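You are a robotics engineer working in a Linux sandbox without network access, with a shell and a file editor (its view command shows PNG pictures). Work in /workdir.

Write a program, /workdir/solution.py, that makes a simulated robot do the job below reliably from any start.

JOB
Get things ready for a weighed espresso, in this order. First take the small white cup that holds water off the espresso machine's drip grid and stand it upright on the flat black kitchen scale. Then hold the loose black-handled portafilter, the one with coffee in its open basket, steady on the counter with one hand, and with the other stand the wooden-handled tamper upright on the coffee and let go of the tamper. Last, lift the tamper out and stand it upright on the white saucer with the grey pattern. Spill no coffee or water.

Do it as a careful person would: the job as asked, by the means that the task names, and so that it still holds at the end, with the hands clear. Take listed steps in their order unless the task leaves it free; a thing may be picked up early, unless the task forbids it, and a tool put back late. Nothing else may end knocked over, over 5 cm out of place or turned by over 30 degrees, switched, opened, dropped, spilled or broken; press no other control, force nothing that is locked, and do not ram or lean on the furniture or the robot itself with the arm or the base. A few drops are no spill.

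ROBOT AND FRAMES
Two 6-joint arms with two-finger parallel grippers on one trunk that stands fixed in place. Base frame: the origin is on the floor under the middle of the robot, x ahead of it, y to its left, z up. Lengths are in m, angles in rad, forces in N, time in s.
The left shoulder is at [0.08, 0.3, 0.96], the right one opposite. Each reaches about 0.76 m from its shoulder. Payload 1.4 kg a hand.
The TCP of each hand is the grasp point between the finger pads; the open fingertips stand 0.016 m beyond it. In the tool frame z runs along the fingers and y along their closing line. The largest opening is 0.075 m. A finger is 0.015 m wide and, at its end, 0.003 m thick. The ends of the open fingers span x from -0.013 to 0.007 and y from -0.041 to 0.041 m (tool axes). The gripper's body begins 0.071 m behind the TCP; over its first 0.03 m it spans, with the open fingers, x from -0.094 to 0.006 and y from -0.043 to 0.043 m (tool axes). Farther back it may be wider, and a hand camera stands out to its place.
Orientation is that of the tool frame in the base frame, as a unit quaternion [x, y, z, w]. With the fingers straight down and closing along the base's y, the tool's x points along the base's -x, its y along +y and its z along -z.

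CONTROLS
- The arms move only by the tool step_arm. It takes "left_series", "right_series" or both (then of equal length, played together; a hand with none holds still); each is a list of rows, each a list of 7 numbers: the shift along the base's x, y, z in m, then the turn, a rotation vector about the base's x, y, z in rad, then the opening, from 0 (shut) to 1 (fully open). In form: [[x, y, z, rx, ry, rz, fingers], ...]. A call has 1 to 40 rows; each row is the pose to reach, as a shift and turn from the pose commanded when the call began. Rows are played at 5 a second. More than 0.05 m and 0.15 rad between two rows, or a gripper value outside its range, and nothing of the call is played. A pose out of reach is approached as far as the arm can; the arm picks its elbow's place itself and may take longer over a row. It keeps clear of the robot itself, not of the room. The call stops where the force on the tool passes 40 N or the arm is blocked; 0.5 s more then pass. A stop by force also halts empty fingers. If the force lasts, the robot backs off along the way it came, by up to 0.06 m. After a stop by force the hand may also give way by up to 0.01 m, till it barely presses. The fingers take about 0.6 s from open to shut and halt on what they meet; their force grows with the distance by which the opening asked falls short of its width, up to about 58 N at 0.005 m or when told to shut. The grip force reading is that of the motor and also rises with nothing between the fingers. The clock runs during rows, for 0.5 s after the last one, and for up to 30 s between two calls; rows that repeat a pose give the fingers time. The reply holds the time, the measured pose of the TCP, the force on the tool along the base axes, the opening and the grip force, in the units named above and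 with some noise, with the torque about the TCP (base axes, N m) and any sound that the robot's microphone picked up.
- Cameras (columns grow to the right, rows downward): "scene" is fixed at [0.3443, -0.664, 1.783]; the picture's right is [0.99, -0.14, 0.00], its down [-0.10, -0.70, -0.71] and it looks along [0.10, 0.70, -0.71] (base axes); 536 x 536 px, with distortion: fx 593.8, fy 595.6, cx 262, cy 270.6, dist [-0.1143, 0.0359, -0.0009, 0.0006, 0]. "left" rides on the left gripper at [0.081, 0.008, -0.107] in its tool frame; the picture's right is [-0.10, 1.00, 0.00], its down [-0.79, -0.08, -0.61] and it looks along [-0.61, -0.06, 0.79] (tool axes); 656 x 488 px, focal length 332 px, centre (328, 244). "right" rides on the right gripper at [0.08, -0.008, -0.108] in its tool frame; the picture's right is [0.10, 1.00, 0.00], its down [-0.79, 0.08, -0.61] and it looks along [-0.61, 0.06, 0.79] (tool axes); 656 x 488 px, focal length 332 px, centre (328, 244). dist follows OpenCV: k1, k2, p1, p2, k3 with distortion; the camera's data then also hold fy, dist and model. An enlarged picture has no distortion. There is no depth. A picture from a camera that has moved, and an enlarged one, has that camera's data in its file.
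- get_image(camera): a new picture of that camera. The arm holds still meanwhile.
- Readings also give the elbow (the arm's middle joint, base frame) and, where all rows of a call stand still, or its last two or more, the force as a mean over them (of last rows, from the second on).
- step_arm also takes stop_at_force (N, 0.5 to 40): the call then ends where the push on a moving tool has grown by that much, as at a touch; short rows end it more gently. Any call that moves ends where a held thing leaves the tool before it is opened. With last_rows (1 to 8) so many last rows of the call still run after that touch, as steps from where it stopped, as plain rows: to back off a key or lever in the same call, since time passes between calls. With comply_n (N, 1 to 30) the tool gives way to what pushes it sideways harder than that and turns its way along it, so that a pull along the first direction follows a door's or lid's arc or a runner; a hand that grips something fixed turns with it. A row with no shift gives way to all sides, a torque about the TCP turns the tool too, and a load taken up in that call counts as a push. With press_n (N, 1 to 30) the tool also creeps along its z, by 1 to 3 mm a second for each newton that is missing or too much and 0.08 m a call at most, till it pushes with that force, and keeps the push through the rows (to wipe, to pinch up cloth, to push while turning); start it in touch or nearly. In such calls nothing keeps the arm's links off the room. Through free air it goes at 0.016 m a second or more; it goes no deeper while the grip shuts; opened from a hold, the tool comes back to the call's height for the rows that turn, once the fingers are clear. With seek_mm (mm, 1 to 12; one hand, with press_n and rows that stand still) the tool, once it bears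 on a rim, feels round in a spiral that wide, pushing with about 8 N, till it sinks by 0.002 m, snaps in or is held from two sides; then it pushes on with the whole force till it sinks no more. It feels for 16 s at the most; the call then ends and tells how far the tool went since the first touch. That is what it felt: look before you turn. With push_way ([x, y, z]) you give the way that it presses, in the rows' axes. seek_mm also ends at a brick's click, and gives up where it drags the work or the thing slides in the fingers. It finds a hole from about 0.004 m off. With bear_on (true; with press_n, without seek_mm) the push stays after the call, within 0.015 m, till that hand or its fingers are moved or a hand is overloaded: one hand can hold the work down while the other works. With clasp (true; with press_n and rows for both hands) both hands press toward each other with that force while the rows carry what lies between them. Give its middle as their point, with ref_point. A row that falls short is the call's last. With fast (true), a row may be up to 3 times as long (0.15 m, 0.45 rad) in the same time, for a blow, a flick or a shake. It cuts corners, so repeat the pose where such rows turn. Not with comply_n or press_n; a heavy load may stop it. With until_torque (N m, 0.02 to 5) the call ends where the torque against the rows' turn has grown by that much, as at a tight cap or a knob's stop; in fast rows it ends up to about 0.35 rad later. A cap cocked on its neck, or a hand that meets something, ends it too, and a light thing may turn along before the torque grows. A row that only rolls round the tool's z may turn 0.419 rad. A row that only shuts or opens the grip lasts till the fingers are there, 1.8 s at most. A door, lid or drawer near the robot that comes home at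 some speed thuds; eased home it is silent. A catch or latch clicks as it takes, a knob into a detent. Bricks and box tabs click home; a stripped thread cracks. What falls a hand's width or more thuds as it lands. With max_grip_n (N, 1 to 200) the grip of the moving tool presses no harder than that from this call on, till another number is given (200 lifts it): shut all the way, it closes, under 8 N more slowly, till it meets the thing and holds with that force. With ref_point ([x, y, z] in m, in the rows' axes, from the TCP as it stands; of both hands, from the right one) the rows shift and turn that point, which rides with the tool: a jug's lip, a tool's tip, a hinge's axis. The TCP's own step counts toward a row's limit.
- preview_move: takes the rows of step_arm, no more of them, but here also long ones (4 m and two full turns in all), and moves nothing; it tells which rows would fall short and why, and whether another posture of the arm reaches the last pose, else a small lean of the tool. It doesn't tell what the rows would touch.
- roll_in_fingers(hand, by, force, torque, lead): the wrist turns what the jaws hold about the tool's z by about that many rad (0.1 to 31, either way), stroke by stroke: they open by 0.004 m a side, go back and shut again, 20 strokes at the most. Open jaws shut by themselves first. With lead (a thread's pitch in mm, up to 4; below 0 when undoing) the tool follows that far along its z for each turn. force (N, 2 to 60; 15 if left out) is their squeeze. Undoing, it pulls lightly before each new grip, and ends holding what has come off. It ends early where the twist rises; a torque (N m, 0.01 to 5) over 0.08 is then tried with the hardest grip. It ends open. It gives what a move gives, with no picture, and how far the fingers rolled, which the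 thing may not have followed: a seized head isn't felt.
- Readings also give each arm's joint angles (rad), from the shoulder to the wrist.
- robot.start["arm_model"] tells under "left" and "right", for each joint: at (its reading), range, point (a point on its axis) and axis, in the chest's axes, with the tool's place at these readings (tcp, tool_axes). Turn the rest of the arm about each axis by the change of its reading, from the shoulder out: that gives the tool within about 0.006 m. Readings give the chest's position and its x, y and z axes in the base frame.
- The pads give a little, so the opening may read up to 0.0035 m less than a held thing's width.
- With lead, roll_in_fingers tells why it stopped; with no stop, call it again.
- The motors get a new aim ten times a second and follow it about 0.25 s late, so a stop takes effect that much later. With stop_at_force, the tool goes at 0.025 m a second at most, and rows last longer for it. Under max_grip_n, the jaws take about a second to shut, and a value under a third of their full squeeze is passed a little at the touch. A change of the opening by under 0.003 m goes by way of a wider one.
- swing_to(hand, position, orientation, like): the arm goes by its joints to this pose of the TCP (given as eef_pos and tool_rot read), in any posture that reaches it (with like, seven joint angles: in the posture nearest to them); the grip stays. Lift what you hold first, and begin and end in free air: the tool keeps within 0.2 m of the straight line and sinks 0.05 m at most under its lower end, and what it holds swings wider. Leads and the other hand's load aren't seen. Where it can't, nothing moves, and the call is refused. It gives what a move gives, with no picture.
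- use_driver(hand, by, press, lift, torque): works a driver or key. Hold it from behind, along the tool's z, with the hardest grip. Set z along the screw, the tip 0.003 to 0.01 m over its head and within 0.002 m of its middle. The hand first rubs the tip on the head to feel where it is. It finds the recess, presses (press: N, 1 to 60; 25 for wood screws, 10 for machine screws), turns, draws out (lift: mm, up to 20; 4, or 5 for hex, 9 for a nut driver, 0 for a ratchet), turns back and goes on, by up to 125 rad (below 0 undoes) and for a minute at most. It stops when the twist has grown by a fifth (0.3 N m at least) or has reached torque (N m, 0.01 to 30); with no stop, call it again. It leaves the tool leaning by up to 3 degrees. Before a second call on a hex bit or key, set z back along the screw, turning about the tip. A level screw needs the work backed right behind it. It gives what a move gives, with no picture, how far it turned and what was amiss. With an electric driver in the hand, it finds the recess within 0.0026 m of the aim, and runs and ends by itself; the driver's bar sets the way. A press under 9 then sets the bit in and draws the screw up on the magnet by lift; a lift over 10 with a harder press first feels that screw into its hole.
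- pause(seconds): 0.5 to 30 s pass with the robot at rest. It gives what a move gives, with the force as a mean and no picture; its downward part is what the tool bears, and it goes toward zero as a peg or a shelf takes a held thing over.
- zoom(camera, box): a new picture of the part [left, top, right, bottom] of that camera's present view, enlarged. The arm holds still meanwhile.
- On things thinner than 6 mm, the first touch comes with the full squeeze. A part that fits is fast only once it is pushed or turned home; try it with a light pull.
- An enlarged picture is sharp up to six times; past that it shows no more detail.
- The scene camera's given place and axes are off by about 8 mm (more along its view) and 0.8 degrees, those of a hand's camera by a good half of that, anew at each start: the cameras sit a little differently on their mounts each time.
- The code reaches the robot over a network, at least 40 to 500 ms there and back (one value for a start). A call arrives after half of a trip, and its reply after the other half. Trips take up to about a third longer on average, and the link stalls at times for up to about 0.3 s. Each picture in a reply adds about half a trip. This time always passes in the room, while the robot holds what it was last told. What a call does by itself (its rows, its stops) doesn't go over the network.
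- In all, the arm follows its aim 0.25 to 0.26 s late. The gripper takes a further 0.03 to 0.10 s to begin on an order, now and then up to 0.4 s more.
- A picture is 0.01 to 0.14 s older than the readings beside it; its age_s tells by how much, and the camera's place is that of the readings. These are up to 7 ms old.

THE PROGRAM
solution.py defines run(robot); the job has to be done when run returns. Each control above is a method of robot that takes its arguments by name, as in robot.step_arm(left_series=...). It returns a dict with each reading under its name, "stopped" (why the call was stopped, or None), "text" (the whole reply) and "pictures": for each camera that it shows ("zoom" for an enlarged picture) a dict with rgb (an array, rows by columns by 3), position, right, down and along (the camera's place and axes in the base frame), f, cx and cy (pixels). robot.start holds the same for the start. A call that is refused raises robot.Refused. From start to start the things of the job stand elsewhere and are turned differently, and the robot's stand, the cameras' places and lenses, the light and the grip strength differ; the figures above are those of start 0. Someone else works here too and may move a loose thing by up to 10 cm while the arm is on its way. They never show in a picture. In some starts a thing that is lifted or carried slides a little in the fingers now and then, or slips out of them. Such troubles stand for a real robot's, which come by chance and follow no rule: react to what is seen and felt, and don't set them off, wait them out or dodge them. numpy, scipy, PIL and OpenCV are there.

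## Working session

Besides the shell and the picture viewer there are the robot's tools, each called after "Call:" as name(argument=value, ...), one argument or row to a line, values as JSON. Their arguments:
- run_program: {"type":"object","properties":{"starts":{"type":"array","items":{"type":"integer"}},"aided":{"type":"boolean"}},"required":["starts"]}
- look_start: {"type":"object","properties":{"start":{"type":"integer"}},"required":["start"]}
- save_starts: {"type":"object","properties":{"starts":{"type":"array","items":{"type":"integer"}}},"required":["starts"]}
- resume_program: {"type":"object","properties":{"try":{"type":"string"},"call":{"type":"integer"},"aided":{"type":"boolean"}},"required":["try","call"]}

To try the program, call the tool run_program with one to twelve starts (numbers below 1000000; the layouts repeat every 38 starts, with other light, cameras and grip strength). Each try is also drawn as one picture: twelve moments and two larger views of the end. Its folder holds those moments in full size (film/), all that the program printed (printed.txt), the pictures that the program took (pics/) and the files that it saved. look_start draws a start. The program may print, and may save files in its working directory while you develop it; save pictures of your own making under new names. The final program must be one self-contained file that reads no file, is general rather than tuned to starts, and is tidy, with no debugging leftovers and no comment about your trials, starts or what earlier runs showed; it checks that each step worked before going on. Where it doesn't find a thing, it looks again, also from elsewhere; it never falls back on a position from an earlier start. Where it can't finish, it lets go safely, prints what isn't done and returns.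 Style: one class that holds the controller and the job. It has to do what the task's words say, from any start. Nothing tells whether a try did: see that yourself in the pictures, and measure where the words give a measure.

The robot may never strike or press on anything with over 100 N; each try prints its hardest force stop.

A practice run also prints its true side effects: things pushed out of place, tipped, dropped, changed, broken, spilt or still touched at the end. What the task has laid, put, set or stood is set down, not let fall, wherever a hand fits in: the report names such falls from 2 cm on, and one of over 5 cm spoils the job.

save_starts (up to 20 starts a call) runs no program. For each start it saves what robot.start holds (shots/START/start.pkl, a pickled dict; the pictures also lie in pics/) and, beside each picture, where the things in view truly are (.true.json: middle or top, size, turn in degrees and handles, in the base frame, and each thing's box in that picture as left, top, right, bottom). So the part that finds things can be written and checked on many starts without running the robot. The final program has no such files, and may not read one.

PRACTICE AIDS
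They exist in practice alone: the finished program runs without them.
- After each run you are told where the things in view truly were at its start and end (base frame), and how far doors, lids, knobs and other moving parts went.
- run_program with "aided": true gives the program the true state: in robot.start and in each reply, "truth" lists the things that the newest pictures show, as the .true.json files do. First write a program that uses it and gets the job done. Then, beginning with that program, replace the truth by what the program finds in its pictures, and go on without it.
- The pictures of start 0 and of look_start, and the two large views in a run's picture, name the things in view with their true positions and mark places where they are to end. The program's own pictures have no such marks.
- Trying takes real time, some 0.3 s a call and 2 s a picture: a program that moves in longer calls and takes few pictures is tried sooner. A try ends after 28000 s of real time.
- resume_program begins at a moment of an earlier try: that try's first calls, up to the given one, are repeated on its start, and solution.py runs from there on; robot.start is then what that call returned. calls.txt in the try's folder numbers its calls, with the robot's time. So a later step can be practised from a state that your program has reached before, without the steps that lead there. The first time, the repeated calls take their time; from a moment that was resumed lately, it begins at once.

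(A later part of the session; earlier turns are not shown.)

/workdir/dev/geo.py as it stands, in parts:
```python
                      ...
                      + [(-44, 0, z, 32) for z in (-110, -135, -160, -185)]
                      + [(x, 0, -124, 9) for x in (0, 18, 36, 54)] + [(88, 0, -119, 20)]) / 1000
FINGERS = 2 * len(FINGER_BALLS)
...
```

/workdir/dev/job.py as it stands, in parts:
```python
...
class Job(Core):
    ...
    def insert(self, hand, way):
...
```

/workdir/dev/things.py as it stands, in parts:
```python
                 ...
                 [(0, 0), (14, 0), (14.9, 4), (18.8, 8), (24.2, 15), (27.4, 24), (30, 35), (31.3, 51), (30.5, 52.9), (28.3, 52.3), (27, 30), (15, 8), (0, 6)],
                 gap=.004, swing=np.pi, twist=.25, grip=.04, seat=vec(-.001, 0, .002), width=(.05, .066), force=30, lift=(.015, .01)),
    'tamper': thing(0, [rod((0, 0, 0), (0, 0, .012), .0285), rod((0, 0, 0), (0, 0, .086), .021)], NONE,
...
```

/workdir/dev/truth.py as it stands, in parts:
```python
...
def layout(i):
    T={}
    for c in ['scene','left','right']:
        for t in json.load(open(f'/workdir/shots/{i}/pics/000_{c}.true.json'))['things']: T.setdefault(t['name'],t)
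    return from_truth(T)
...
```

```bash
cd /workdir; cat dev/job.py
```

```text
from core import *

PITCHES, SWINGS = np.arange(-10, 76, 2.5) * DEG, np.arange(-75, 76, 15) * DEG
ENOUGH, AMPLE = .012, .025
PAN, WELL, COFFEE = vec(.018, 0, .018), vec(0, 0, .005), vec(0, 0, -.018)


def handle_grips():
    """Poses of the tool on the portafilter's handle, in its frame, and what speaks against each."""
    far, slant, lean, flip = grid((.075, .09, .105, .12), np.arange(-40, 41, 20) * DEG, np.arange(40, 141, 10) * DEG, (1, -1))
    along = unit(vec(1, 0, -.215))
    y = turn(slant[:, None] * along) @ Y
    z = along * np.cos(lean)[:, None] + np.cross(y, along) * np.sin(lean)[:, None]
    rots = np.stack([np.cross(y, z) * flip[:, None], y * flip[:, None], z], -1)
    return vec(far, 0, -.0157 - .215 * far) - rots @ THINGS['portafilter'].seat, rots, .007 * abs(slant)


def leaning(merit):
    """The merit of each pitch where the cup may be set down with the hand pitched up to two steps more."""
    return np.max([np.roll(merit, -steps, -1) - .003 * steps for steps in range(3)], 0)


class Job(Core):

    # Planning

    def room(self, hand, places, rots, shifts, **options):
        """The least clearance over some shifts of each pose, as far as it matters."""
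        gaps = np.full(places[..., 0].size, AMPLE)
        for shift in shifts:
            keep = gaps > -.01
            gaps[keep] = np.minimum(gaps[keep], self.clearance(hand, (places + shift).reshape(-1, 3)[keep], rots.reshape(-1, 3, 3)[keep], **options))
        return gaps.reshape(places.shape[:-1])

    def way_up(self, name, rots):
        back, up = THINGS[name].lift
        return up * Z - back * heading(bearing(rots[..., 2]))

    def grips(self, hand, name, feet, skip=(), more=()):
        """For a turned thing standing at each of some places: the tool's poses and their merit by place, yaw and pitch."""
        model = THINGS[name]
        rots = aim(bearing(feet - vec(.06, .3 * SIDE[hand], 0))[..., None, None] + SWINGS[:, None], PITCHES)
        places = feet[..., None, None, :] + model.grip * Z - rots @ model.seat
        held, self.held[hand] = self.held[hand], None
        gaps = self.room(hand, places, rots, [0, -.05 * rots[..., 2], self.way_up(name, rots)], skip=[name, *skip], more=more, width=OPENING, alone=True)
        self.held[hand] = held
        return places, rots, gaps - .001 * abs(SWINGS)[:, None] - .002 * abs(PITCHES - .9)

    def free_spots(self, name):
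        """Places on the counter and on the front of the drip grid where a turned thing can stand with room round it."""
        machine = self.pose('machine')[0]
        spots = vec(*grid(machine[0] + np.arange(-.425, -.2, .035), np.arange(-.7, .7, .05)), COUNTER)
        spots = spots[np.min([distance(solid, spots + .012 * Z) for solid in self.solids([name])], 0) > .06]
        if name == 'cup':
            spots = np.r_[spots, machine + vec(-.057, np.arange(.14, .23, .02), .1)]
        return spots

    def plan_leg(self, name, ends, more=()):
        """The next carry toward a goal: the hand, its axes at the thing, and the place to go to or None for the goal.

        ends gives for each hand the merit of each pitch at the goal; more is what will stand in the way of the last carry."""
        here = self.pose(name)[0]
        starts = {hand: self.grips(hand, name, here) for hand in SIDE}
        options = [(np.minimum(self.grips(hand, name, here, more=more)[2], ends[hand]), hand, None) for hand in ends]
        if max(merit.max() for merit, _, _ in options) < ENOUGH:
            spots = self.free_spots(name)
            onward = np.max([np.minimum(self.grips(hand, name, spots, more=more)[2], ends[hand]).max((1, 2)) for hand in ends], 0)
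            for spot, rest in zip(spots[onward > 0], onward[onward > 0]):
                for hand in SIDE:
                    if starts[hand][2].max() > -.01:
                        merit = np.minimum(starts[hand][2], self.grips(hand, name, spot)[2].max(0))
                        options.append((np.minimum(merit, rest) + .1 * (merit + rest) - .006 - .02 * norm(spot - here), hand, spot))
        merit, hand, spot = max(options, key=lambda option: option[0].max())
        best = np.unravel_index(merit.argmax(), merit.shape)
        self.log('plan', name, hand, spot, '%.4f' % merit.max(), 'swing %d pitch %d' % (SWINGS[best[0]] / DEG, PITCHES[best[1]] / DEG))
        if starts[hand][2][best] < 0 or merit.max() < -.02:
            raise RuntimeError(f'no hand can take the {name} where it has to go')
        return hand, starts[hand][1][best], spot

    def handle_room(self, hand, place, rot, skip=(), more=()):
        """The tool's poses on the handle of the portafilter at a pose, and their merit."""
        places, rots, flaws = handle_grips()
        places, rots = place + places @ rot.T, rot @ rots
        more = [*posed(THINGS['portafilter'].solids[:1], place, rot), *more]
        return places, rots, self.room(hand, places, rots, [0, -.05 * rots[..., 2]], skip=['portafilter', *skip], more=more, width=OPENING, alone=True) - flaws

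    def plan_hold(self, place, rot):
        """The best way to hold the portafilter at a pose and bring the tamper in with the other hand."""
        plans, own = [SimpleNamespace(merit=-1)], posed(THINGS['portafilter'].solids, place, rot)
        for hand, other in OTHER.items():
            places, rots, merits = self.handle_room(hand, place, rot, ['tamper'], [rod(place, place + .12 * Z, .03)])
            if merits.max() < 0:
                continue
            tables = [self.grips(other, 'tamper', foot, ['portafilter'], own) for foot in (place + COFFEE, self.pose('tamper')[0])]
            bodies = [balls(other, inverse(other, tcp[merit > 0], axes[merit > 0])[0], OPENING) for tcp, axes, merit in tables]
            for i in np.argsort(-merits)[:20]:
                centres, radii = balls(hand, inverse(hand, places[i], rots[i])[0], .04)
                tamp, pick = [np.minimum(merit, merits[i]) for _, _, merit in tables]
                for merit, (_, _, alone), (theirs, sizes) in zip((tamp, pick), tables, bodies):
                    gaps = (norm(theirs[:, :, None] - centres) - radii - sizes[:, None]).min((1, 2), initial=1)
                    merit[alone > 0] = np.minimum(merit[alone > 0], gaps - .012)
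                tamp[:, PITCHES < .6] = -1
                plans.append(SimpleNamespace(merit=max(np.minimum(tamp.max(0), pick.max(0)).max(), tamp.max() - .009), hand=hand, grip=i,
                                             ends={other: tamp.max(0)}, body=[(c, None, None, r + .012) for c, r in zip(centres, radii)]))
        return max(plans, key=lambda plan: plan.merit)

    def plan_shift(self, poses):
        """For each of some poses of the portafilter: the merit of the best carry there, its hand and its grip."""
        place, rot = self.pose('portafilter')
        grips, axes, flaws = handle_grips()
        shifts = [(-1, None, None)] * len(poses)
        for hand in SIDE:
            first = self.handle_room(hand, place, rot)[2] - .1 * (grips[:, 0] - .075)
            for k, pose in enumerate(poses if first.max() > 0 else []):
                merit = np.minimum(first, self.handle_room(hand, *pose)[2])
                shifts[k] = max(shifts[k], (merit.max(), hand, merit.argmax()), key=lambda shift: shift[0])
        return shifts

    def plan_turn(self):
        """A pose of the portafilter at which both hands have room, with the hand and the grip that bring it there."""
        place, rot = self.pose('portafilter')
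        x, y, yaw = grid(np.arange(.38, .53, .035), np.arange(-.2, .21, .04), np.array([-150, -120, -90, -65, 65, 90, 120, 150, 180]) * DEG)
        places, rots = vec(x, y, place[2]), turn(yaw[:, None] * Z)
        points = places[:, None] + skin(THINGS['portafilter'].solids) @ np.swapaxes(rots, 1, 2)
        free = np.min([distance(solid, points).min(1) for solid in self.solids(['portafilter'])], 0) > .025
        free &= points[..., 0].min(1) > self.pose('machine')[0][0] + COUNTER_FRONT + .015
        costs = .02 * norm(places - place) + .002 * norm(rotvec(rots @ rot.T))
        order = [k for k in np.argsort(costs) if free[k]]
        best, tried = (-1,), 0
        for k in order:
            if tried > 25 or best[0] > AMPLE - .004 - costs[k]:
                break
            merit, hand, grip = self.plan_shift([(places[k], rots[k])])[0]
            if merit > 0 and merit - costs[k] > best[0]:
                hold = self.plan_hold(places[k], rots[k]).merit
                tried += hold > 0
                if hold > 0 and min(merit + .004, hold) - costs[k] > best[0]:
                    best = min(merit + .004, hold) - costs[k], hand, grip, places[k], rots[k], merit, hold
        if best[0] == -1:
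            raise RuntimeError('there is no place for the portafilter where both hands have room')
        self.log('turn', best[1], 'grip', best[2], 'to', best[3], '%d' % (bearing(best[4][:, 0]) / DEG), 'shift %.3f hold %.3f' % best[5:], tried)
        return best[1:5]

    # Handling

    def see(self, hand, *names):
        view = self.view(hand)
        return [self.look(view, name) for name in names]

    def take(self, hand, name, grip):
        """Closes in on a thing, looking as it goes, and grips it. grip() gives the tool's pose at the thing."""
        model, planned = THINGS[name], self.pose(name)[0]
        self.fingers(hand, OPENING)
        for back, up in (.1, .03), (.06, 0), (.03, 0), (0, 0):
            place, rot = grip()
            (self.travel if up else self.move)(hand, place - back * rot[:, 2] + up * Z, rot)
            found = self.see(hand, name)[0]
            if not found and back > .05 or norm(self.pose(name)[0] - planned) > .03:
                raise RuntimeError(f'the {name} is not where it was')
        for _ in range(3):
            miss = (grip()[0] - self.pose(hand)[0]) @ rot
            self.log('miss', miss * 1e3)
            if not found or (abs(miss) < (.003, .0015, .003)).all():
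                break
            self.move(hand, *grip(), within=.001)
            found = self.see(hand, name)[0]
        self.fingers(hand, 0, model.force)
        if not model.width[0] < self.width(hand) < model.width[1]:
            raise RuntimeError(f'the {hand} hand missed the {name}')

    def lift(self, hand, name):
        self.held[hand] = name
        self.cov[self.slot[name], self.slot[name]] += np.diag(vec(.002, .002, .002, .04, .04, .1) ** 2)
        place, rot = self.pose(hand)
        self.move(hand, place + self.way_up(name, rot), pace=.005)
        self.see(hand, name)

    def carrying(self, hand, place, yaw, lean=0):
        """The tool's pose that brings the thing it holds to a place, level, with its closing line at that yaw."""
        (tcp, rot), (foot, axes) = self.pose(hand), self.pose(self.held[hand])
        change = turn(np.cross(axes[:, 2], Z))
        change = turn(lean * heading(yaw)) @ turn((yaw - bearing(change @ rot[:, 1])) * Z) @ change
        return place + change @ (tcp - foot), change @ rot

    def bring(self, hand, target, height, skip=(), more=()):
        """Carries the turned thing that a hand holds to above a place. Gives the yaw and lean at which it goes down."""
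        name = self.held[hand]
        pitch = abs(PITCHES + np.arcsin(self.pose(hand)[1][:, 2] @ self.pose(name)[1][:, 2])).argmin()
        _, rots, merit = self.grips(hand, name, target, skip, more)
        merit = merit[:, pitch:pitch + (3 if name == 'cup' else 1)]
        swing, steps = np.unravel_index((merit - .003 * np.arange(merit.shape[1])).argmax(), merit.shape)
        way = bearing(rots[swing, 0, :, 1]), PITCHES[steps] - PITCHES[0]
        self.log('bring', 'pitch %d swing %d lean %d merit %.3f' % (PITCHES[pitch] / DEG, SWINGS[swing] / DEG, way[1] / DEG, merit[swing, steps]))
        self.travel(hand, *self.carrying(hand, target + height * Z, *way))
        return way

    def stand(self, hand, target, *marks):
        """Stands the turned thing that a hand holds at target(), looking at the marks on the way."""
        way = self.bring(hand, target(), .02)
        for height in .012, .006:
            self.see(hand, *marks, self.held[hand])
            self.move(hand, *self.carrying(hand, target() + height * Z, *way), pace=.005, within=.002)
        self.touch_down(hand)
        self.release(hand, target()[2])

    def touch_down(self, hand):
        self.send(hand, [[0, 0, -.002, 0, 0, 0, self.opening[hand]]])
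        for k in range(6):
            self.show('down')
            if self.send(hand, [[0, 0, -.001 * k, 0, 0, 0, self.opening[hand]] for k in range(1, 4)], stop_at_force=5):
                break
        self.show('down')

    def release(self, hand, height):
        name, self.held[hand] = self.held[hand], None
        place, rot = self.pose(name)
        self.fingers(hand, OPENING)
        self.put(name, np.r_[place[:2], height], rot, .006)
        tcp, rot = self.pose(hand)
        self.move(hand, tcp - .05 * rot[:, 2])
        self.see(hand, name)

    def pick(self, hand, name, rot):
        self.take(hand, name, lambda: (self.pose(name)[0] + THINGS[name].grip * Z - rot @ THINGS[name].seat, rot))
        self.show('taken')
        self.lift(hand, name)
        self.show('lifted')

    def grasp_handle(self, hand, grip):
        def pose():
            (place, rot), (places, rots, _) = self.pose('portafilter'), handle_grips()
            return place + rot @ places[grip], rot @ rots[grip]
        self.take(hand, 'portafilter', pose)

    def park(self, *hands):
        for hand in hands or SIDE:
            self.travel(hand, *self.parked(hand))

    def relocate(self, name, support, offset):
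        def target():
            place, rot = self.pose(support)
            return place + rot @ offset

        for _ in range(4):
            if norm(self.pose(name)[0] - target()) < .015:
                return
            ends = {hand: self.grips(hand, name, target())[2].max(0) for hand in SIDE}
            hand, rot, spot = self.plan_leg(name, {hand: leaning(merit) for hand, merit in ends.items()} if name == 'cup' else ends)
            self.park(OTHER[hand])
            self.pick(hand, name, rot)
            if spot is None:
                self.stand(hand, target, support)
            else:
                self.stand(hand, lambda: spot)
            self.show('stood')

    def shift_portafilter(self, hand, grip, place, rot):
        self.park(OTHER[hand])
        self.grasp_handle(hand, grip)
        self.show('taken')
        self.lift(hand, 'portafilter')
        self.show('lifted')
        for height in .025, .012, .006:
            (tcp, axes), (middle, frame) = self.pose(hand), self.pose('portafilter')
            change = turn((bearing(rot[:, 0]) - bearing(frame[:, 0])) * Z)
            (self.travel if height > .02 else self.move)(hand, place + height * Z + change @ (tcp - middle), change @ axes)
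            self.see(hand, 'portafilter')
        self.touch_down(hand)
        self.release(hand, place[2])
        self.show('stood')

    def tamp(self):
        plan = self.plan_hold(*self.pose('portafilter'))
        self.log('hold %.3f' % plan.merit)
        if plan.merit < .007:
            self.shift_portafilter(*self.plan_turn())
            plan = self.plan_hold(*self.pose('portafilter'))
        self.log('hold %.3f' % plan.merit, plan.hand, plan.grip)
        hand, rot, spot = self.plan_leg('tamper', plan.ends, plan.body)
        if spot is not None:
            self.park(OTHER[hand])
            self.pick(hand, 'tamper', rot)
            self.stand(hand, lambda: spot)
            hand, rot, spot = self.plan_leg('tamper', plan.ends, plan.body)
        self.park(hand)
        self.grasp_handle(plan.hand, plan.grip)
        self.show('held')
        self.pick(hand, 'tamper', rot)
        body = [(c, None, None, r + .012) for c, r in zip(*self.body(plan.hand))]
        way = self.bring(hand, self.pose('portafilter')[0] + COFFEE, .045, more=body)
        self.insert(hand, way)
        self.release(hand, self.pose('portafilter')[0][2] + COFFEE[2])
        self.show('stood')
        self.fingers(plan.hand, OPENING)
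        tcp, rot = self.pose(plan.hand)
        self.move(plan.hand, tcp - .06 * rot[:, 2])

    def insert(self, hand, way):
        for height in .015, .008, .005, .005, .005, .005:
            self.see(OTHER[hand], 'portafilter', 'tamper')
            self.see(hand, 'portafilter', 'tamper')
            miss = self.pose('tamper')[0] - self.pose('portafilter')[0]
            self.show('over %s' % (miss * 1e3))
            if miss[2] < .007 and norm(miss[:2]) < .0007:
                break
            self.move(hand, *self.carrying(hand, self.pose('portafilter')[0] + height * Z, *way), pace=.004, within=.001)
        for depth in -.001, -.006, -.012:
            self.move(hand, *self.carrying(hand, self.pose('portafilter')[0] + depth * Z, *way), pace=.002, within=.004)
            self.see(OTHER[hand], 'portafilter', 'tamper')
            self.see(hand, 'portafilter', 'tamper')
            self.show('in %s' % ((self.pose('tamper')[0] - self.pose('portafilter')[0]) * 1e3))
        self.touch_down(hand)

    def recover(self):
        for hand in SIDE:
            if self.opening[hand] < 1:
                self.fingers(hand, OPENING)
                self.held[hand] = None
            tcp, rot = self.pose(hand)
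            if self.clearance(hand, tcp[None], rot[None])[0] < .01:
                self.move(hand, tcp - .05 * rot[:, 2])
        self.park()

    def persist(self, step, *args):
        for _ in range(2):
            try:
                return step(*args)
            except RuntimeError as trouble:
                self.log('TROUBLE', trouble)
                self.recover()
        return step(*args)

    def work(self):
        self.park()
        self.persist(self.relocate, 'cup', 'scale', PAN)
        home = self.pose('portafilter')
        self.persist(self.tamp)
        self.persist(self.relocate, 'tamper', 'saucer', WELL)
        if stride(home, self.pose('portafilter')) > .03:
            merit, hand, grip = self.plan_shift([home])[0]
            self.log('back %.3f' % merit, hand, grip)
            self.shift_portafilter(hand, grip, *home)
        self.park()
```

```bash
cd /workdir; cat dev/debug.py dev/main_aided.py dev/mock.py dev/truth.py dev/offline.py dev/rec.py mont.py /tmp/m1.py /tmp/s1.py /tmp/t1.py; ls dev/KEEP runs shots | head -100
```

```text
"Logging wrapper for development."
import pickle, time, os, traceback
from core import *
np.set_printoptions(precision=4,suppress=True,linewidth=200)
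class Tap:
    def __init__(s,robot,owner): s.r=robot; s.start=robot.start; s.Refused=robot.Refused; s.o=owner; s.T={}; s.n=0; s.take(robot.start)
    def take(s,r):
        for t in r.get('truth') or []:
            if t['name'] in('portafilter','espresso cup') and t['centre'][2]>1.11+.15*(t['name'][0]=='e'): continue
            s.T[t['name']]=t
        return r
    def __getattr__(s,k):
        def call(**a):
            r=s.take(getattr(s.r,k)(**a)); s.n+=1
            if k=='step_arm':
                h='left' if 'left_series' in a else 'right'; rows=a[h+'_series']
                ex={x:r[x] for x in r if ' ' in x and 'joint angles' not in x and 'chest' not in x and 'joints allow' not in x and 'mean force' not in x and 'stops so' not in x}
                s.o.log('   #%d t%.1f %s n%d d'%(s.n,r['time'],h[0],len(rows)),np.round(np.array(rows[-1][:3])*1e3,1),'p',r[h+'_eef_pos'],'F',r[h+'_contact_force'],'w',r[h+'_gripper_width'],r[h+'_grasp_force'],{x:a[x] for x in a if 'series' not in x} or '',r['stopped'] or '',ex or '')
            return r
        return call
def debugged(Base):
  class Dbg(Base):
    def __init__(s,robot):
        s.logf=open('log.txt','w'); s.k=0; s.t0=time.time(); s.tap=Tap(robot,s); os.makedirs('fits',exist_ok=True); s.recs=[]
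        super().__init__(s.tap)
    def log(s,*a): print(*a,file=s.logf,flush=True)
    def true(s,n):
        T=s.tap.T
        try:
            if n=='portafilter': t=T['left portafilter']; return np.array(t['top'])+(0,0,.018),(t['yaw']-90)*DEG
            if n=='cup': t=T['espresso cup']; return np.r_[np.array(t['centre'][:2])-.0105*heading(t['yaw']*DEG)[:2],t['foot_top_z'][0]],t['yaw']*DEG
            if n=='machine': return np.array(s.tap.start_pan)+(.305,-.21,-.018),0
            t=T[{'scale':'kitchen scale'}.get(n,n)]; return np.r_[t['centre'][:2],t['foot_top_z'][0]],0
        except KeyError: return None,0
    def view(s,camera,picture=None):
        v=super().view(camera,picture); v.call=s.tap.n; return v
    def note(s,v,name,matches,best):
        s.k+=1
        s.log('  see %d (#%d) %s %s'%(s.k,v.call,v.camera,name),' '.join('[q%.2f s%.2f v%.2f]'%(f.quality,f.score,f.share) for f in matches),
              *( ['d',np.round((best.place-s.pose(name)[0])*1e3,1),'r',np.round(rotvec(best.rot@s.pose(name)[1].T)/DEG,1),'sd',np.round(np.sqrt(np.diag(best.cov))[:3]*1e3,1)] if best and name in s.belief else [best.place] if best else []))
        cv2.imwrite('fits/%03d_%s_%s.jpg'%(s.k,v.camera,name),draw(v,[best])[...,::-1])
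        s.recs.append(dict(k=s.k,call=v.call,camera=v.camera,name=name,eye=v.eye,axes=v.axes,focus=v.focus,centre=v.centre,dist=v.dist,rgb=v.rgb,free=v.free>0,true=s.true(name) if s.tap.T else None,
             found=best and (best.place,best.rot,best.quality),prior=s.pose(name) if name in s.belief else None))
    def learn(s,v,name,found):
        super().learn(v,name,found); e=np.r_[s.belief[v.camera][0],rotvec(s.belief[v.camera][1])]; t=s.true(name)[0] if s.tap.T else None
        s.log('     ->',s.pose(name)[0],'' if t is None else 'err %s'%np.round((s.pose(name)[0]-t)*1e3,1),'tilt',np.round(np.cross(Z,s.pose(name)[1][:,2])@s.pose(name)[1]/DEG,1)[:2],'cam b',np.round(e[:3]*1e3,1),'w',np.round(e[3:]/DEG,1))
    def save(s):
        if os.path.exists('/workdir/dev/KEEP'): pickle.dump(s.recs,open('rec.pkl','wb'))
        s.log('real %.0f s, calls %d'%(time.time()-s.t0,s.tap.n))
    def seed(s):
        "the rough places from the truth, for experiments"
        s.tap.start_pan=s.tap.T['kitchen scale pan']['top']
        for n in THINGS:
            p,y=s.true(n)
            if p is None and n=='cup': p,y=s.true('machine')[0]+(-.0095,.1774,.1),-98*DEG
            s.put(n,p,turn(y*Z),.004)
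    def show(s,tag=''):
        s.log('**',tag,*['%s %s y%d t%s'%(t['name'],t['centre'],t['yaw'],t.get('tilt')) for t in s.tap.T.values() if t['name'] in('espresso cup','tamper','portafilter')])
  return Dbg
def draw(view,fits,img=None,zoom=1):
    im=np.ascontiguousarray((255*(view.rgb/255.)**.7).astype(np.uint8)) if img is None else img
    if zoom!=1: im=cv2.resize(im,None,fx=zoom,fy=zoom,interpolation=cv2.INTER_CUBIC)
    for f in fits:
        if f:
            for (a,b),g in zip((f.dbg[0]+.5)*zoom-.5,f.dbg[1]): cv2.circle(im,(int(round(a*8)),int(round(b*8))),7,(0,255,0) if g else (255,0,0),-1,cv2.LINE_AA,3)
    return im
def edges_of(view,model,keep=None):
    def edges(place, rot):
        eye = rot.T @ (view.eye - place)
        points, outs = probe_edges(model.exact, eye)
        if model.profile:
            more = turned_edges(model.profile, model.creases, eye, max(.002, 2 * norm(eye) / view.focus[0]))
            points, outs = np.r_[points, more[0]], np.r_[outs, more[1]]
        return place + points @ rot.T, outs @ rot.T, 1.
    return edges
import sys; sys.path.insert(0,'/workdir/dev')
from debug import *
from job import Job
def run(robot):
    b=debugged(Job)(robot)
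    try:
        for h in SIDE: b.view(h,robot.start['pictures'][h]); b.log(h,b.mount[h].shift,b.mount[h].quality)
        b.view('scene'); b.seed()
        b.park()
        for c in CAMERAS:
            v=b.view(c)
            for n in('scale','tamper','portafilter','saucer'): b.look(v,n)
        b.work()
    except Exception: b.log(traceback.format_exc()); print('EXC')
    b.save()
"A kinematic stand-in for the robot, to check planning only."
from debug import *
from truth import layout
class Fake:
    Refused=ValueError
    def __init__(s,n):
        s.start=pickle.load(open(f'/workdir/shots/{n}/start.pkl','rb')); s.r={k:v for k,v in s.start.items() if k!='pictures'}; s.n=0; s.rows=0
    def step_arm(s,**a):
        h='left' if 'left_series' in a else 'right'; rows=np.array(a[h+'_series']); row=rows[-1]; s.n+=1; s.rows+=len(rows)
        d=np.diff(np.r_[np.zeros((1,7)),rows],axis=0); assert len(rows)<=40 and norm(d[:,:3]).max()<=.05 and norm(d[:,3:6]).max()<=.15,(norm(d[:,:3]).max(),norm(d[:,3:6]).max())
        if not hasattr(s,'cmd'): s.cmd={k:(np.array(s.r[k+'_eef_pos']),Rotation.from_quat(s.r[k+'_tool_rot']).as_matrix()) for k in SIDE}
        p,R=s.cmd[h]; p,R=s.cmd[h]=p+row[:3],turn(row[3:6])@R
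        q=inverse(h,p,R)[0]; q0=inverse(h,np.array(s.r[h+'_eef_pos']),Rotation.from_quat(s.r[h+'_tool_rot']).as_matrix())[0]
        q=q-s.job.lag[h]; p,R,_=forward(h,q)
        s.r.update({h+'_eef_pos':p,h+'_tool_rot':Rotation.from_matrix(R).as_quat(),h+'_joint angles':np.insert(q,2,0),h+'_gripper_width':row[6]*OPENING,'stopped':None})
        return dict(s.r)
    def pause(s,seconds): return dict(s.r)
def mocked(Base,n,verbose=False):
    class M(Base):
        def log(s,*a):
            s.lines.append(' '.join(map(str,a)))
            if verbose: print(*a)
        def show(s,*a): pass
        def view(s,camera,picture=None): return SimpleNamespace(camera=camera)
        def look(s,*a,**k): return True
        def fingers(s,hand,width,force=200):
            s.opening[hand]=width/OPENING
            if width==0:
                name=min(('cup','tamper','portafilter'),key=lambda n:min(distance(x,s.pose(hand)[0]) for x in posed(THINGS[n].solids,*s.pose(n))))
                s.opening[hand]=np.mean(THINGS[name].width)/OPENING
            s.send(hand,[[0]*6+[s.opening[hand]]])
        def touch_down(s,hand,*a,**k): s.move(hand,s.pose(hand)[0]-.006*Z,within=.0005); return True
    f=Fake(n); M.lines=[]; b=M(f); f.job=b; W=layout(n)
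    for name,p,y in (('cup',W['cup'],-98*DEG),('tamper',W['tamper'],0),('saucer',W['saucer'],0),('scale',W['scale']-.018*Z,0),('portafilter',W['basket'],W['yaw']),('machine',W['o']+(.783,.07,.905),0)):
        b.put(name,p,turn(y*Z),.003)
    return b
import json,numpy as np
def layout(i):
    T={}
    for c in ['scene','left','right']:
        for t in json.load(open(f'/workdir/shots/{i}/pics/000_{c}.true.json'))['things']: T.setdefault(t['name'],t)
    return from_truth(T)
def from_truth(T):
    o=np.array(T['kitchen scale pan']['top'])-[.478,.28,.923]
    return dict(o=o,cup=o+[.7735,.2474,1.005],scale=o+[.46,.28,.923],tamper=np.r_[T['tamper']['centre'][:2],.905],saucer=np.r_[T['saucer']['centre'][:2],.905],
      basket=np.r_[T['left portafilter']['top'][:2],.973],yaw=np.radians(T['left portafilter']['yaw']-90))
"Runs detect() again on recorded views."
from rec import *
from truth import layout
import sys; sys.path.insert(0,'/workdir')
from mont import mont
class Stub(Core):
    def __init__(s,start,seed=0):
        s.rng=np.random.default_rng(seed); s.belief={'machine':(layout(start%38)['o']+(.783,.07,.905),np.eye(3))}; s.held=dict.fromkeys(SIDE)
    def body(s,hand): return np.full((1,3),9.),np.array([.01])
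    def note(s,v,name,matches,best): s.matches,s.best=matches,best
    def again(s,r,span=(.025,.025,.02,.3),lean=.03):
        p,R=r['prior']; s.belief[r['name']]=p,R
        return s.detect(r['v'],r['name'],np.r_[p,bearing(R[:,0])],np.array(span),lean)
from debug import *
import pickle
def load(run):
    out=[]
    for r in pickle.load(open(f'/workdir/runs/{run}/rec.pkl','rb')):
        v=make_view(dict(rgb=r['rgb'],position=r['eye'],right=r['axes'][0],down=r['axes'][1],along=r['axes'][2],f=r['focus'][0],fy=r['focus'][1],cx=r['centre'][0]+.5,cy=r['centre'][1]+.5,dist=r['dist']))
        v.free=r['free'].astype(np.float32); v.camera=r['camera']; r['v']=v; out.append(r)
    return out
def crop(v,f,P,half=110,zoom=3,dots=True):
    im=draw(v,[f] if dots else [],zoom=zoom); u,w=(project(v,P)*zoom).astype(int); h=half*zoom
    im=np.pad(im,((h,h),(h,h),(0,0))); return im[w:w+2*h,u:u+2*h]
import sys
from PIL import Image
def mont(files,out,cols=3,scale=1.0):
    ims=[Image.open(f).convert('RGB') if isinstance(f,str) else Image.fromarray(f) for f in files]
    w=int(max(i.width for i in ims)*scale); h=int(max(i.height for i in ims)*scale)
    rows=(len(ims)+cols-1)//cols
    W=Image.new('RGB',(w*cols,h*rows))
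    for k,im in enumerate(ims):
        if scale!=1: im=im.resize((int(im.width*scale),int(im.height*scale)),Image.LANCZOS)
        W.paste(im,(k%cols*w,k//cols*h))
    W.save(out)
if __name__=='__main__':
    mont(sys.argv[4:],sys.argv[1],int(sys.argv[2]),float(sys.argv[3]))
import sys; sys.path.insert(0,'/workdir/dev')
from mock import *
from job import *
for n in map(int,sys.argv[1:]):
    b=mocked(Job,n); t=time.time()
    try: b.work(); end='OK'
    except RuntimeError as e: end='FAIL '+str(e)+' @'+'/'.join(f.name for f in traceback.extract_tb(e.__traceback__)[2:])
    print(n,end,'%.0fs'%(time.time()-t),b.robot.n,'calls',b.robot.rows,'rows'); print('    '+'\n    '.join(l for l in b.lines if not l.startswith(('miss','bring'))),flush=True)
import sys; sys.path.insert(0,'/workdir/dev'); sys.path.insert(0,'/workdir')
from things import *
from truth import layout
import pickle,time
from mont import mont
rng=np.random.default_rng(0); ims=[]
for s in range(int(sys.argv[1]),int(sys.argv[2])):
    W=layout(s); v=make_view(pickle.load(open(f'/workdir/shots/{s}/start.pkl','rb'))['pictures']['scene']); W['portafilter']=W['basket']; out=[]; F=[]; t=time.time()
    for n,m in THINGS.items():
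        span=vec(.17,1.0,0,{'portafilter':np.pi,'cup':np.pi,'scale':.3}.get(n,0)); c=vec(.48,0,COUNTER+m.height,0)
        if n=='cup': c[:2]=W['o'][:2]+(.77,.23); span[:2]=.07,.38
        res=[]
        for p,sc in search(v,m.probes,c,span,m.gap,rng):
            f=fit(v,edges_of(v,m),p[:3],turn(p[3]*Z),vec(.02,.02,.01,.02,.02,.1),vec(.004,.004,.004,.01,.01,.04),rng)
            res.append((sc,f.quality if f else 0,norm(p[:2]-W[n][:2]),f))
        F.append(res[0][3])
        out.append(n[:4]+' '+' '.join('%.2f/%.2f%s'%(a,b,'*' if d<.05 else ' ') for a,b,d,_ in res[:2]))
    print(s,' | '.join(out),'%.1fs'%(time.time()-t),flush=True); ims.append(draw(v,F))
mont(ims[:12],'/tmp/a.png',4,.9)
import sys; sys.path.insert(0,'/workdir/dev')
from offline import *
name=sys.argv[1]; ims=[]
for run in sys.argv[2:]:
  for r in load(run):
    if r['name']!=name or r['camera']=='scene': continue
    out=[]; P=[]; t=time.time()
    for seed in range(5):
        S=Stub(int(run.split('start')[1]),seed); f=S.again(r); b=S.best
        if b: out.append('%.2f/%.2f%s'%(b.quality,b.score,' ' if f else '!')); P.append(b.place)
    print(run,r['k'],*out,'sd',np.std(P,0)*1e3,'%.1fs'%((time.time()-t)/5))
    if b: ims.append(crop(r['v'],b,b.place+.025*Z,90,2))
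mont(ims[:15],'/tmp/a.png',5,.9)
dev/KEEP

runs:
002_start5
004_start0
004_start10
004_start5
005_start0
006_start0
007_start0
008_start10
008_start35
009_start10
009_start35
010_start0
010_start10
011_start10
012_start10
012_start35
013_start35
014_start35
015_start35

shots:
0
1
10
11
12
13
14
15
16
17
18
19
2
20
21
22
23
24
25
26
27
28
29
3
30
31
32
33
34
35
36
37
4
5
6
7
8
9
```

View /workdir/start0/pics/000_scene.png

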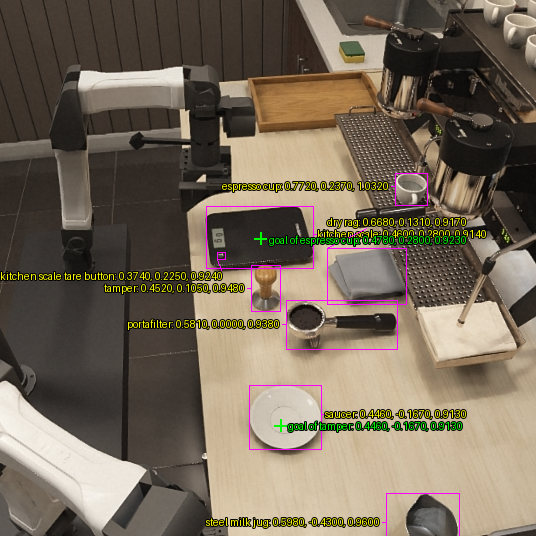

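```bash
cd /workdir; sed -i 's/(88, 0, -119, 20)/(84, 0, -111, 14)/' dev/geo.py
sed -i 's/grip=.04, seat=vec(-.001, 0, .002)/grip=.032, seat=vec(-.001, 0, .002)/' dev/things.py
cp dev/main_aided.py solution.py
cat > /tmp/tab.py <<'E'
import sys; sys.path.insert(0,'/workdir/dev')
from truth import *
for i in range(38):
    W=layout(i); print(i,'o',W['o'][:2].round(2),'tam',W['tamper'][:2].round(2),'sau',W['saucer'][:2].round(2),'bas',W['basket'][:2].round(2),int(np.degrees(W['yaw']+np.pi)%360-180))
E
python3 /tmp/tab.py
```

```text
0 o [0. 0.] tam [0.45 0.1 ] sau [ 0.45 -0.17] bas [ 0.51 -0.  ] 2
1 o [ 0.  -0.3] tam [ 0.49 -0.18] sau [ 0.43 -0.46] bas [ 0.48 -0.3 ] -180
2 o [0.  0.1] tam [0.4  0.23] sau [ 0.45 -0.16] bas [0.51 0.14] -87
3 o [0.  0.1] tam [0.49 0.25] sau [ 0.47 -0.14] bas [0.48 0.1 ] -180
4 o [ 0.  -0.1] tam [0.44 0.  ] sau [ 0.37 -0.22] bas [ 0.48 -0.1 ] -180
5 o [ 0.  -0.1] tam [0.35 0.04] sau [ 0.53 -0.32] bas [ 0.52 -0.1 ] 178
6 o [ 0.  -0.1] tam [ 0.54 -0.01] sau [ 0.51 -0.27] bas [ 0.42 -0.12] 2
7 o [0.  0.1] tam [0.36 0.19] sau [ 0.5  -0.04] bas [0.48 0.1 ] -180
8 o [ 0.  -0.1] tam [ 0.47 -0.02] sau [ 0.4  -0.35] bas [ 0.4  -0.18] 20
9 o [0.  0.1] tam [0.38 0.19] sau [ 0.53 -0.09] bas [0.48 0.1 ] -180
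10 o [0. 0.] tam [0.41 0.14] sau [ 0.53 -0.15] bas [ 0.51 -0.01] 172
11 o [ 0.  -0.1] tam [0.42 0.02] sau [ 0.56 -0.28] bas [ 0.48 -0.1 ] -180
12 o [ 0.  -0.3] tam [ 0.5  -0.16] sau [ 0.38 -0.51] bas [ 0.52 -0.26] -90
13 o [0.  0.1] tam [0.38 0.24] sau [ 0.53 -0.08] bas [0.48 0.1 ] -180
14 o [0. 0.] tam [0.35 0.11] sau [ 0.53 -0.23] bas [ 0.49 -0.02] 3
15 o [0. 0.] tam [0.34 0.12] sau [ 0.39 -0.2 ] bas [ 0.45 -0.05] 7
16 o [0. 0.] tam [0.48 0.12] sau [ 0.37 -0.24] bas [0.54 0.02] -172
17 o [ 0.  -0.6] tam [ 0.34 -0.51] sau [ 0.44 -0.86] bas [ 0.37 -0.67] -4
18 o [0. 0.] tam [0.39 0.14] sau [ 0.42 -0.19] bas [ 0.51 -0.04] 8
19 o [0.  0.1] tam [0.35 0.12] sau [ 0.41 -0.05] bas [0.5  0.12] -6
20 o [ 0.  -0.1] tam [0.48 0.01] sau [ 0.36 -0.24] bas [ 0.54 -0.11] -180
21 o [ 0.  -0.1] tam [ 0.44 -0.  ] sau [ 0.52 -0.36] bas [ 0.55 -0.11] -148
22 o [ 0.  -0.1] tam [0.44 0.05] sau [ 0.45 -0.39] bas [ 0.44 -0.1 ] -5
23 o [0.  0.1] tam [0.49 0.18] sau [ 0.44 -0.18] bas [0.49 0.01] 4
24 o [0.  0.1] tam [0.5  0.22] sau [ 0.54 -0.06] bas [0.48 0.1 ] -180
25 o [0.  0.1] tam [0.51 0.2 ] sau [ 0.49 -0.05] bas [0.48 0.08] 179
26 o [0. 0.] tam [0.39 0.12] sau [ 0.54 -0.18] bas [ 0.54 -0.01] -180
27 o [0. 0.] tam [0.42 0.14] sau [ 0.54 -0.24] bas [ 0.43 -0.04] 16
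28 o [ 0.   -0.05] tam [0.49 0.05] sau [ 0.48 -0.32] bas [ 0.53 -0.05] -174
29 o [ 0.  -0.3] tam [ 0.41 -0.2 ] sau [ 0.45 -0.47] bas [ 0.39 -0.3 ] -16
30 o [ 0.  -0.1] tam [ 0.39 -0.09] sau [ 0.46 -0.23] bas [ 0.5  -0.09] -4
31 o [0.  0.1] tam [0.4  0.23] sau [ 0.43 -0.15] bas [0.48 0.1 ] -180
32 o [0.  0.1] tam [0.42 0.24] sau [ 0.42 -0.1 ] bas [0.55 0.08] 174
33 o [ 0.05 -0.05] tam [0.44 0.08] sau [ 0.53 -0.24] bas [ 0.54 -0.1 ] 13
34 o [ 0.  -0.1] tam [0.35 0.  ] sau [ 0.48 -0.36] bas [ 0.48 -0.1 ] -180
35 o [0. 0.] tam [0.4  0.14] sau [ 0.42 -0.26] bas [ 0.49 -0.02] 175
36 o [ 0.  -0.4] tam [ 0.37 -0.28] sau [ 0.52 -0.56] bas [ 0.48 -0.39] -10
37 o [0.  0.1] tam [0.53 0.24] sau [ 0.46 -0.13] bas [0.54 0.07] -158
```

Call:
run_program(
  starts=[0,10],
  aided=true,
)

```text
start 0: the program ran to its end; ended at 153 s after 61 calls; force stops 0; side effects: none; picture: runs/016_start0/film.png
truly, at the start (base frame, m): espresso cup middle [0.772, 0.237, 1.032], turned -98.0 degrees; kitchen scale pan top [0.478, 0.28, 0.923], turned -90.0 degrees; portafilter middle [0.581, 0.0, 0.938], turned 92.0 degrees; tamper middle [0.452, 0.105, 0.948], turned 127.0 degrees; left portafilter top [0.51, -0.002, 0.955], turned 92.0 degrees; saucer middle [0.446, -0.167, 0.913], turned 158.0 degrees; kitchen scale tare button middle [0.374, 0.225, 0.924], slid to -0.0 (shut 0.0, open 0.002); kitchen scale middle [0.46, 0.28, 0.914], turned -90.0 degrees; steel milk jug middle [0.598, -0.43, 0.96], turned -95.0 degrees; dry rag middle [0.668, 0.131, 0.917], its own corners [[0.611, 0.19, 0.908], [0.607, 0.18, 0.914], [0.591, 0.169, 0.915], [0.612, 0.189, 0.924]], 29% lying open
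truly, at the end (base frame, m): espresso cup middle [0.712, 0.252, 1.032], turned -103.0 degrees; kitchen scale pan top [0.478, 0.28, 0.923], turned -90.0 degrees; portafilter middle [0.581, 0.0, 0.938], turned 92.0 degrees; tamper middle [0.452, 0.105, 0.948], turned 127.0 degrees; left portafilter top [0.51, -0.002, 0.955], turned 92.0 degrees; saucer middle [0.446, -0.167, 0.913], turned 158.0 degrees; kitchen scale tare button middle [0.374, 0.225, 0.924], slid to -0.0 (shut 0.0, open 0.002); kitchen scale middle [0.46, 0.28, 0.914], turned -90.0 degrees; steel milk jug middle [0.598, -0.43, 0.96], turned -95.0 degrees; dry rag middle [0.668, 0.131, 0.917], its own corners [[0.611, 0.19, 0.908], [0.607, 0.18, 0.914], [0.591, 0.169, 0.915], [0.612, 0.189, 0.924]], 29% lying open
truly, parts that move: kitchen scale tare button slides from 0 (shut) to 2 (open) mm: -0 at the start, -0 to -0 on the way, -0 at the end; hot water spout turns from -24 (shut) to 24 (open) degrees: 0 at the start, 0 to 0 on the way, 0 at the end; left brew lever turns from -28 (shut) to 28 (open) degrees: -28 at the start, -28 to -28 on the way, -28 at the end; right brew lever turns from -28 (shut) to 28 (open) degrees: -28 at the start, -28 to -28 on the way, -28 at the end; main switch turns from -35 (shut) to 35 (open) degrees: 35 at the start, 35 to 35 on the way, 35 at the end; boiler down key slides from 0 (shut) to 1 (open) mm: -0 at the start, -0 to -0 on the way, -0 at the end; boiler up key slides from 0 (shut) to 1 (open) mm: -0 at the start, -0 to -0 on the way, -0 at the end; boiler set key slides from 0 (shut) to 1 (open) mm: -0 at the start, -0 to -0 on the way, -0 at the end
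EXC

start 10: the program ran to its end; ended at 321 s after 139 calls; force stops 0; side effects: none; picture: runs/016_start10/film.png
truly, at the start (base frame, m): espresso cup middle [0.772, 0.237, 1.032], turned -98.0 degrees; kitchen scale pan top [0.478, 0.28, 0.923], turned -90.0 degrees; portafilter middle [0.444, -0.001, 0.938], turned -98.0 degrees; tamper middle [0.406, 0.141, 0.948], turned -79.0 degrees; left portafilter top [0.514, -0.011, 0.955], turned -98.0 degrees; saucer middle [0.531, -0.151, 0.913], turned -163.0 degrees; kitchen scale tare button middle [0.374, 0.225, 0.924], slid to -0.0 (shut 0.0, open 0.002); kitchen scale middle [0.46, 0.28, 0.914], turned -90.0 degrees; steel milk jug middle [0.598, -0.43, 0.96], turned -95.0 degrees; dosing cup middle [0.6, -0.58, 0.935], turned -90.0 degrees; dry rag middle [0.668, 0.131, 0.917], its own corners [[0.611, 0.19, 0.908], [0.607, 0.18, 0.914], [0.591, 0.169, 0.915], [0.612, 0.189, 0.924]], 29% lying open
truly, at the end (base frame, m): espresso cup middle [0.489, 0.268, 0.95], turned -48.0 degrees; kitchen scale pan top [0.478, 0.28, 0.923], turned -90.0 degrees; portafilter middle [0.444, -0.001, 0.938], turned -98.0 degrees; tamper middle [0.385, -0.105, 0.948], turned -105.0 degrees; left portafilter top [0.514, -0.011, 0.955], turned -98.0 degrees; saucer middle [0.531, -0.151, 0.913], turned -163.0 degrees; kitchen scale tare button middle [0.374, 0.225, 0.924], slid to -0.0 (shut 0.0, open 0.002); dry rag middle [0.668, 0.131, 0.917], its own corners [[0.611, 0.19, 0.908], [0.607, 0.18, 0.914], [0.591, 0.169, 0.915], [0.612, 0.189, 0.924]], 29% lying open; kitchen scale middle [0.46, 0.28, 0.914], turned -90.0 degrees; portafilter middle [0.714, 0.082, 1.123], turned -100.0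 degrees; steel milk jug middle [0.598, -0.43, 0.96], turned -95.0 degrees; steam wand rag middle [0.765, -0.101, 1.013], its own corners [[0.836, -0.059, 1.02], [0.837, -0.14, 1.015], [0.698, -0.142, 1.014], [0.697, -0.062, 1.02]], 38% lying open; steam wand middle [0.775, -0.108, 1.167], turned to -0.0 degrees (shut 0.0, open 30.0); drip grid middle [0.767, 0.229, 1.015], turned -90.0 degrees; right brew lever middle [0.747, 0.089, 1.312], turned to -28.0 degrees (shut -28.0, open 28.0); hot water spout middle [0.805, 0.235, 1.138], turned to 0.0 degrees (shut -24.0, open 24.0)
truly, parts that move: kitchen scale tare button slides from 0 (shut) to 2 (open) mm: -0 at the start, -0 to -0 on the way, -0 at the end; hot water spout turns from -24 (shut) to 24 (open) degrees: 0 at the start, 0 to 0 on the way, 0 at the end; left brew lever turns from -28 (shut) to 28 (open) degrees: -28 at the start, -28 to -28 on the way, -28 at the end; right brew lever turns from -28 (shut) to 28 (open) degrees: -28 at the start, -28 to -28 on the way, -28 at the end; boiler down key slides from 0 (shut) to 1 (open) mm: -0 at the start, -0 to -0 on the way, -0 at the end; boiler up key slides from 0 (shut) to 1 (open) mm: -0 at the start, -0 to -0 on the way, -0 at the end; boiler set key slides from 0 (shut) to 1 (open) mm: -0 at the start, -0 to -0 on the way, -0 at the end; left temperature up key slides from 0 (shut) to 1 (open) mm: -0 at the start, -0 to -0 on the way, -0 at the end
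EXC
```

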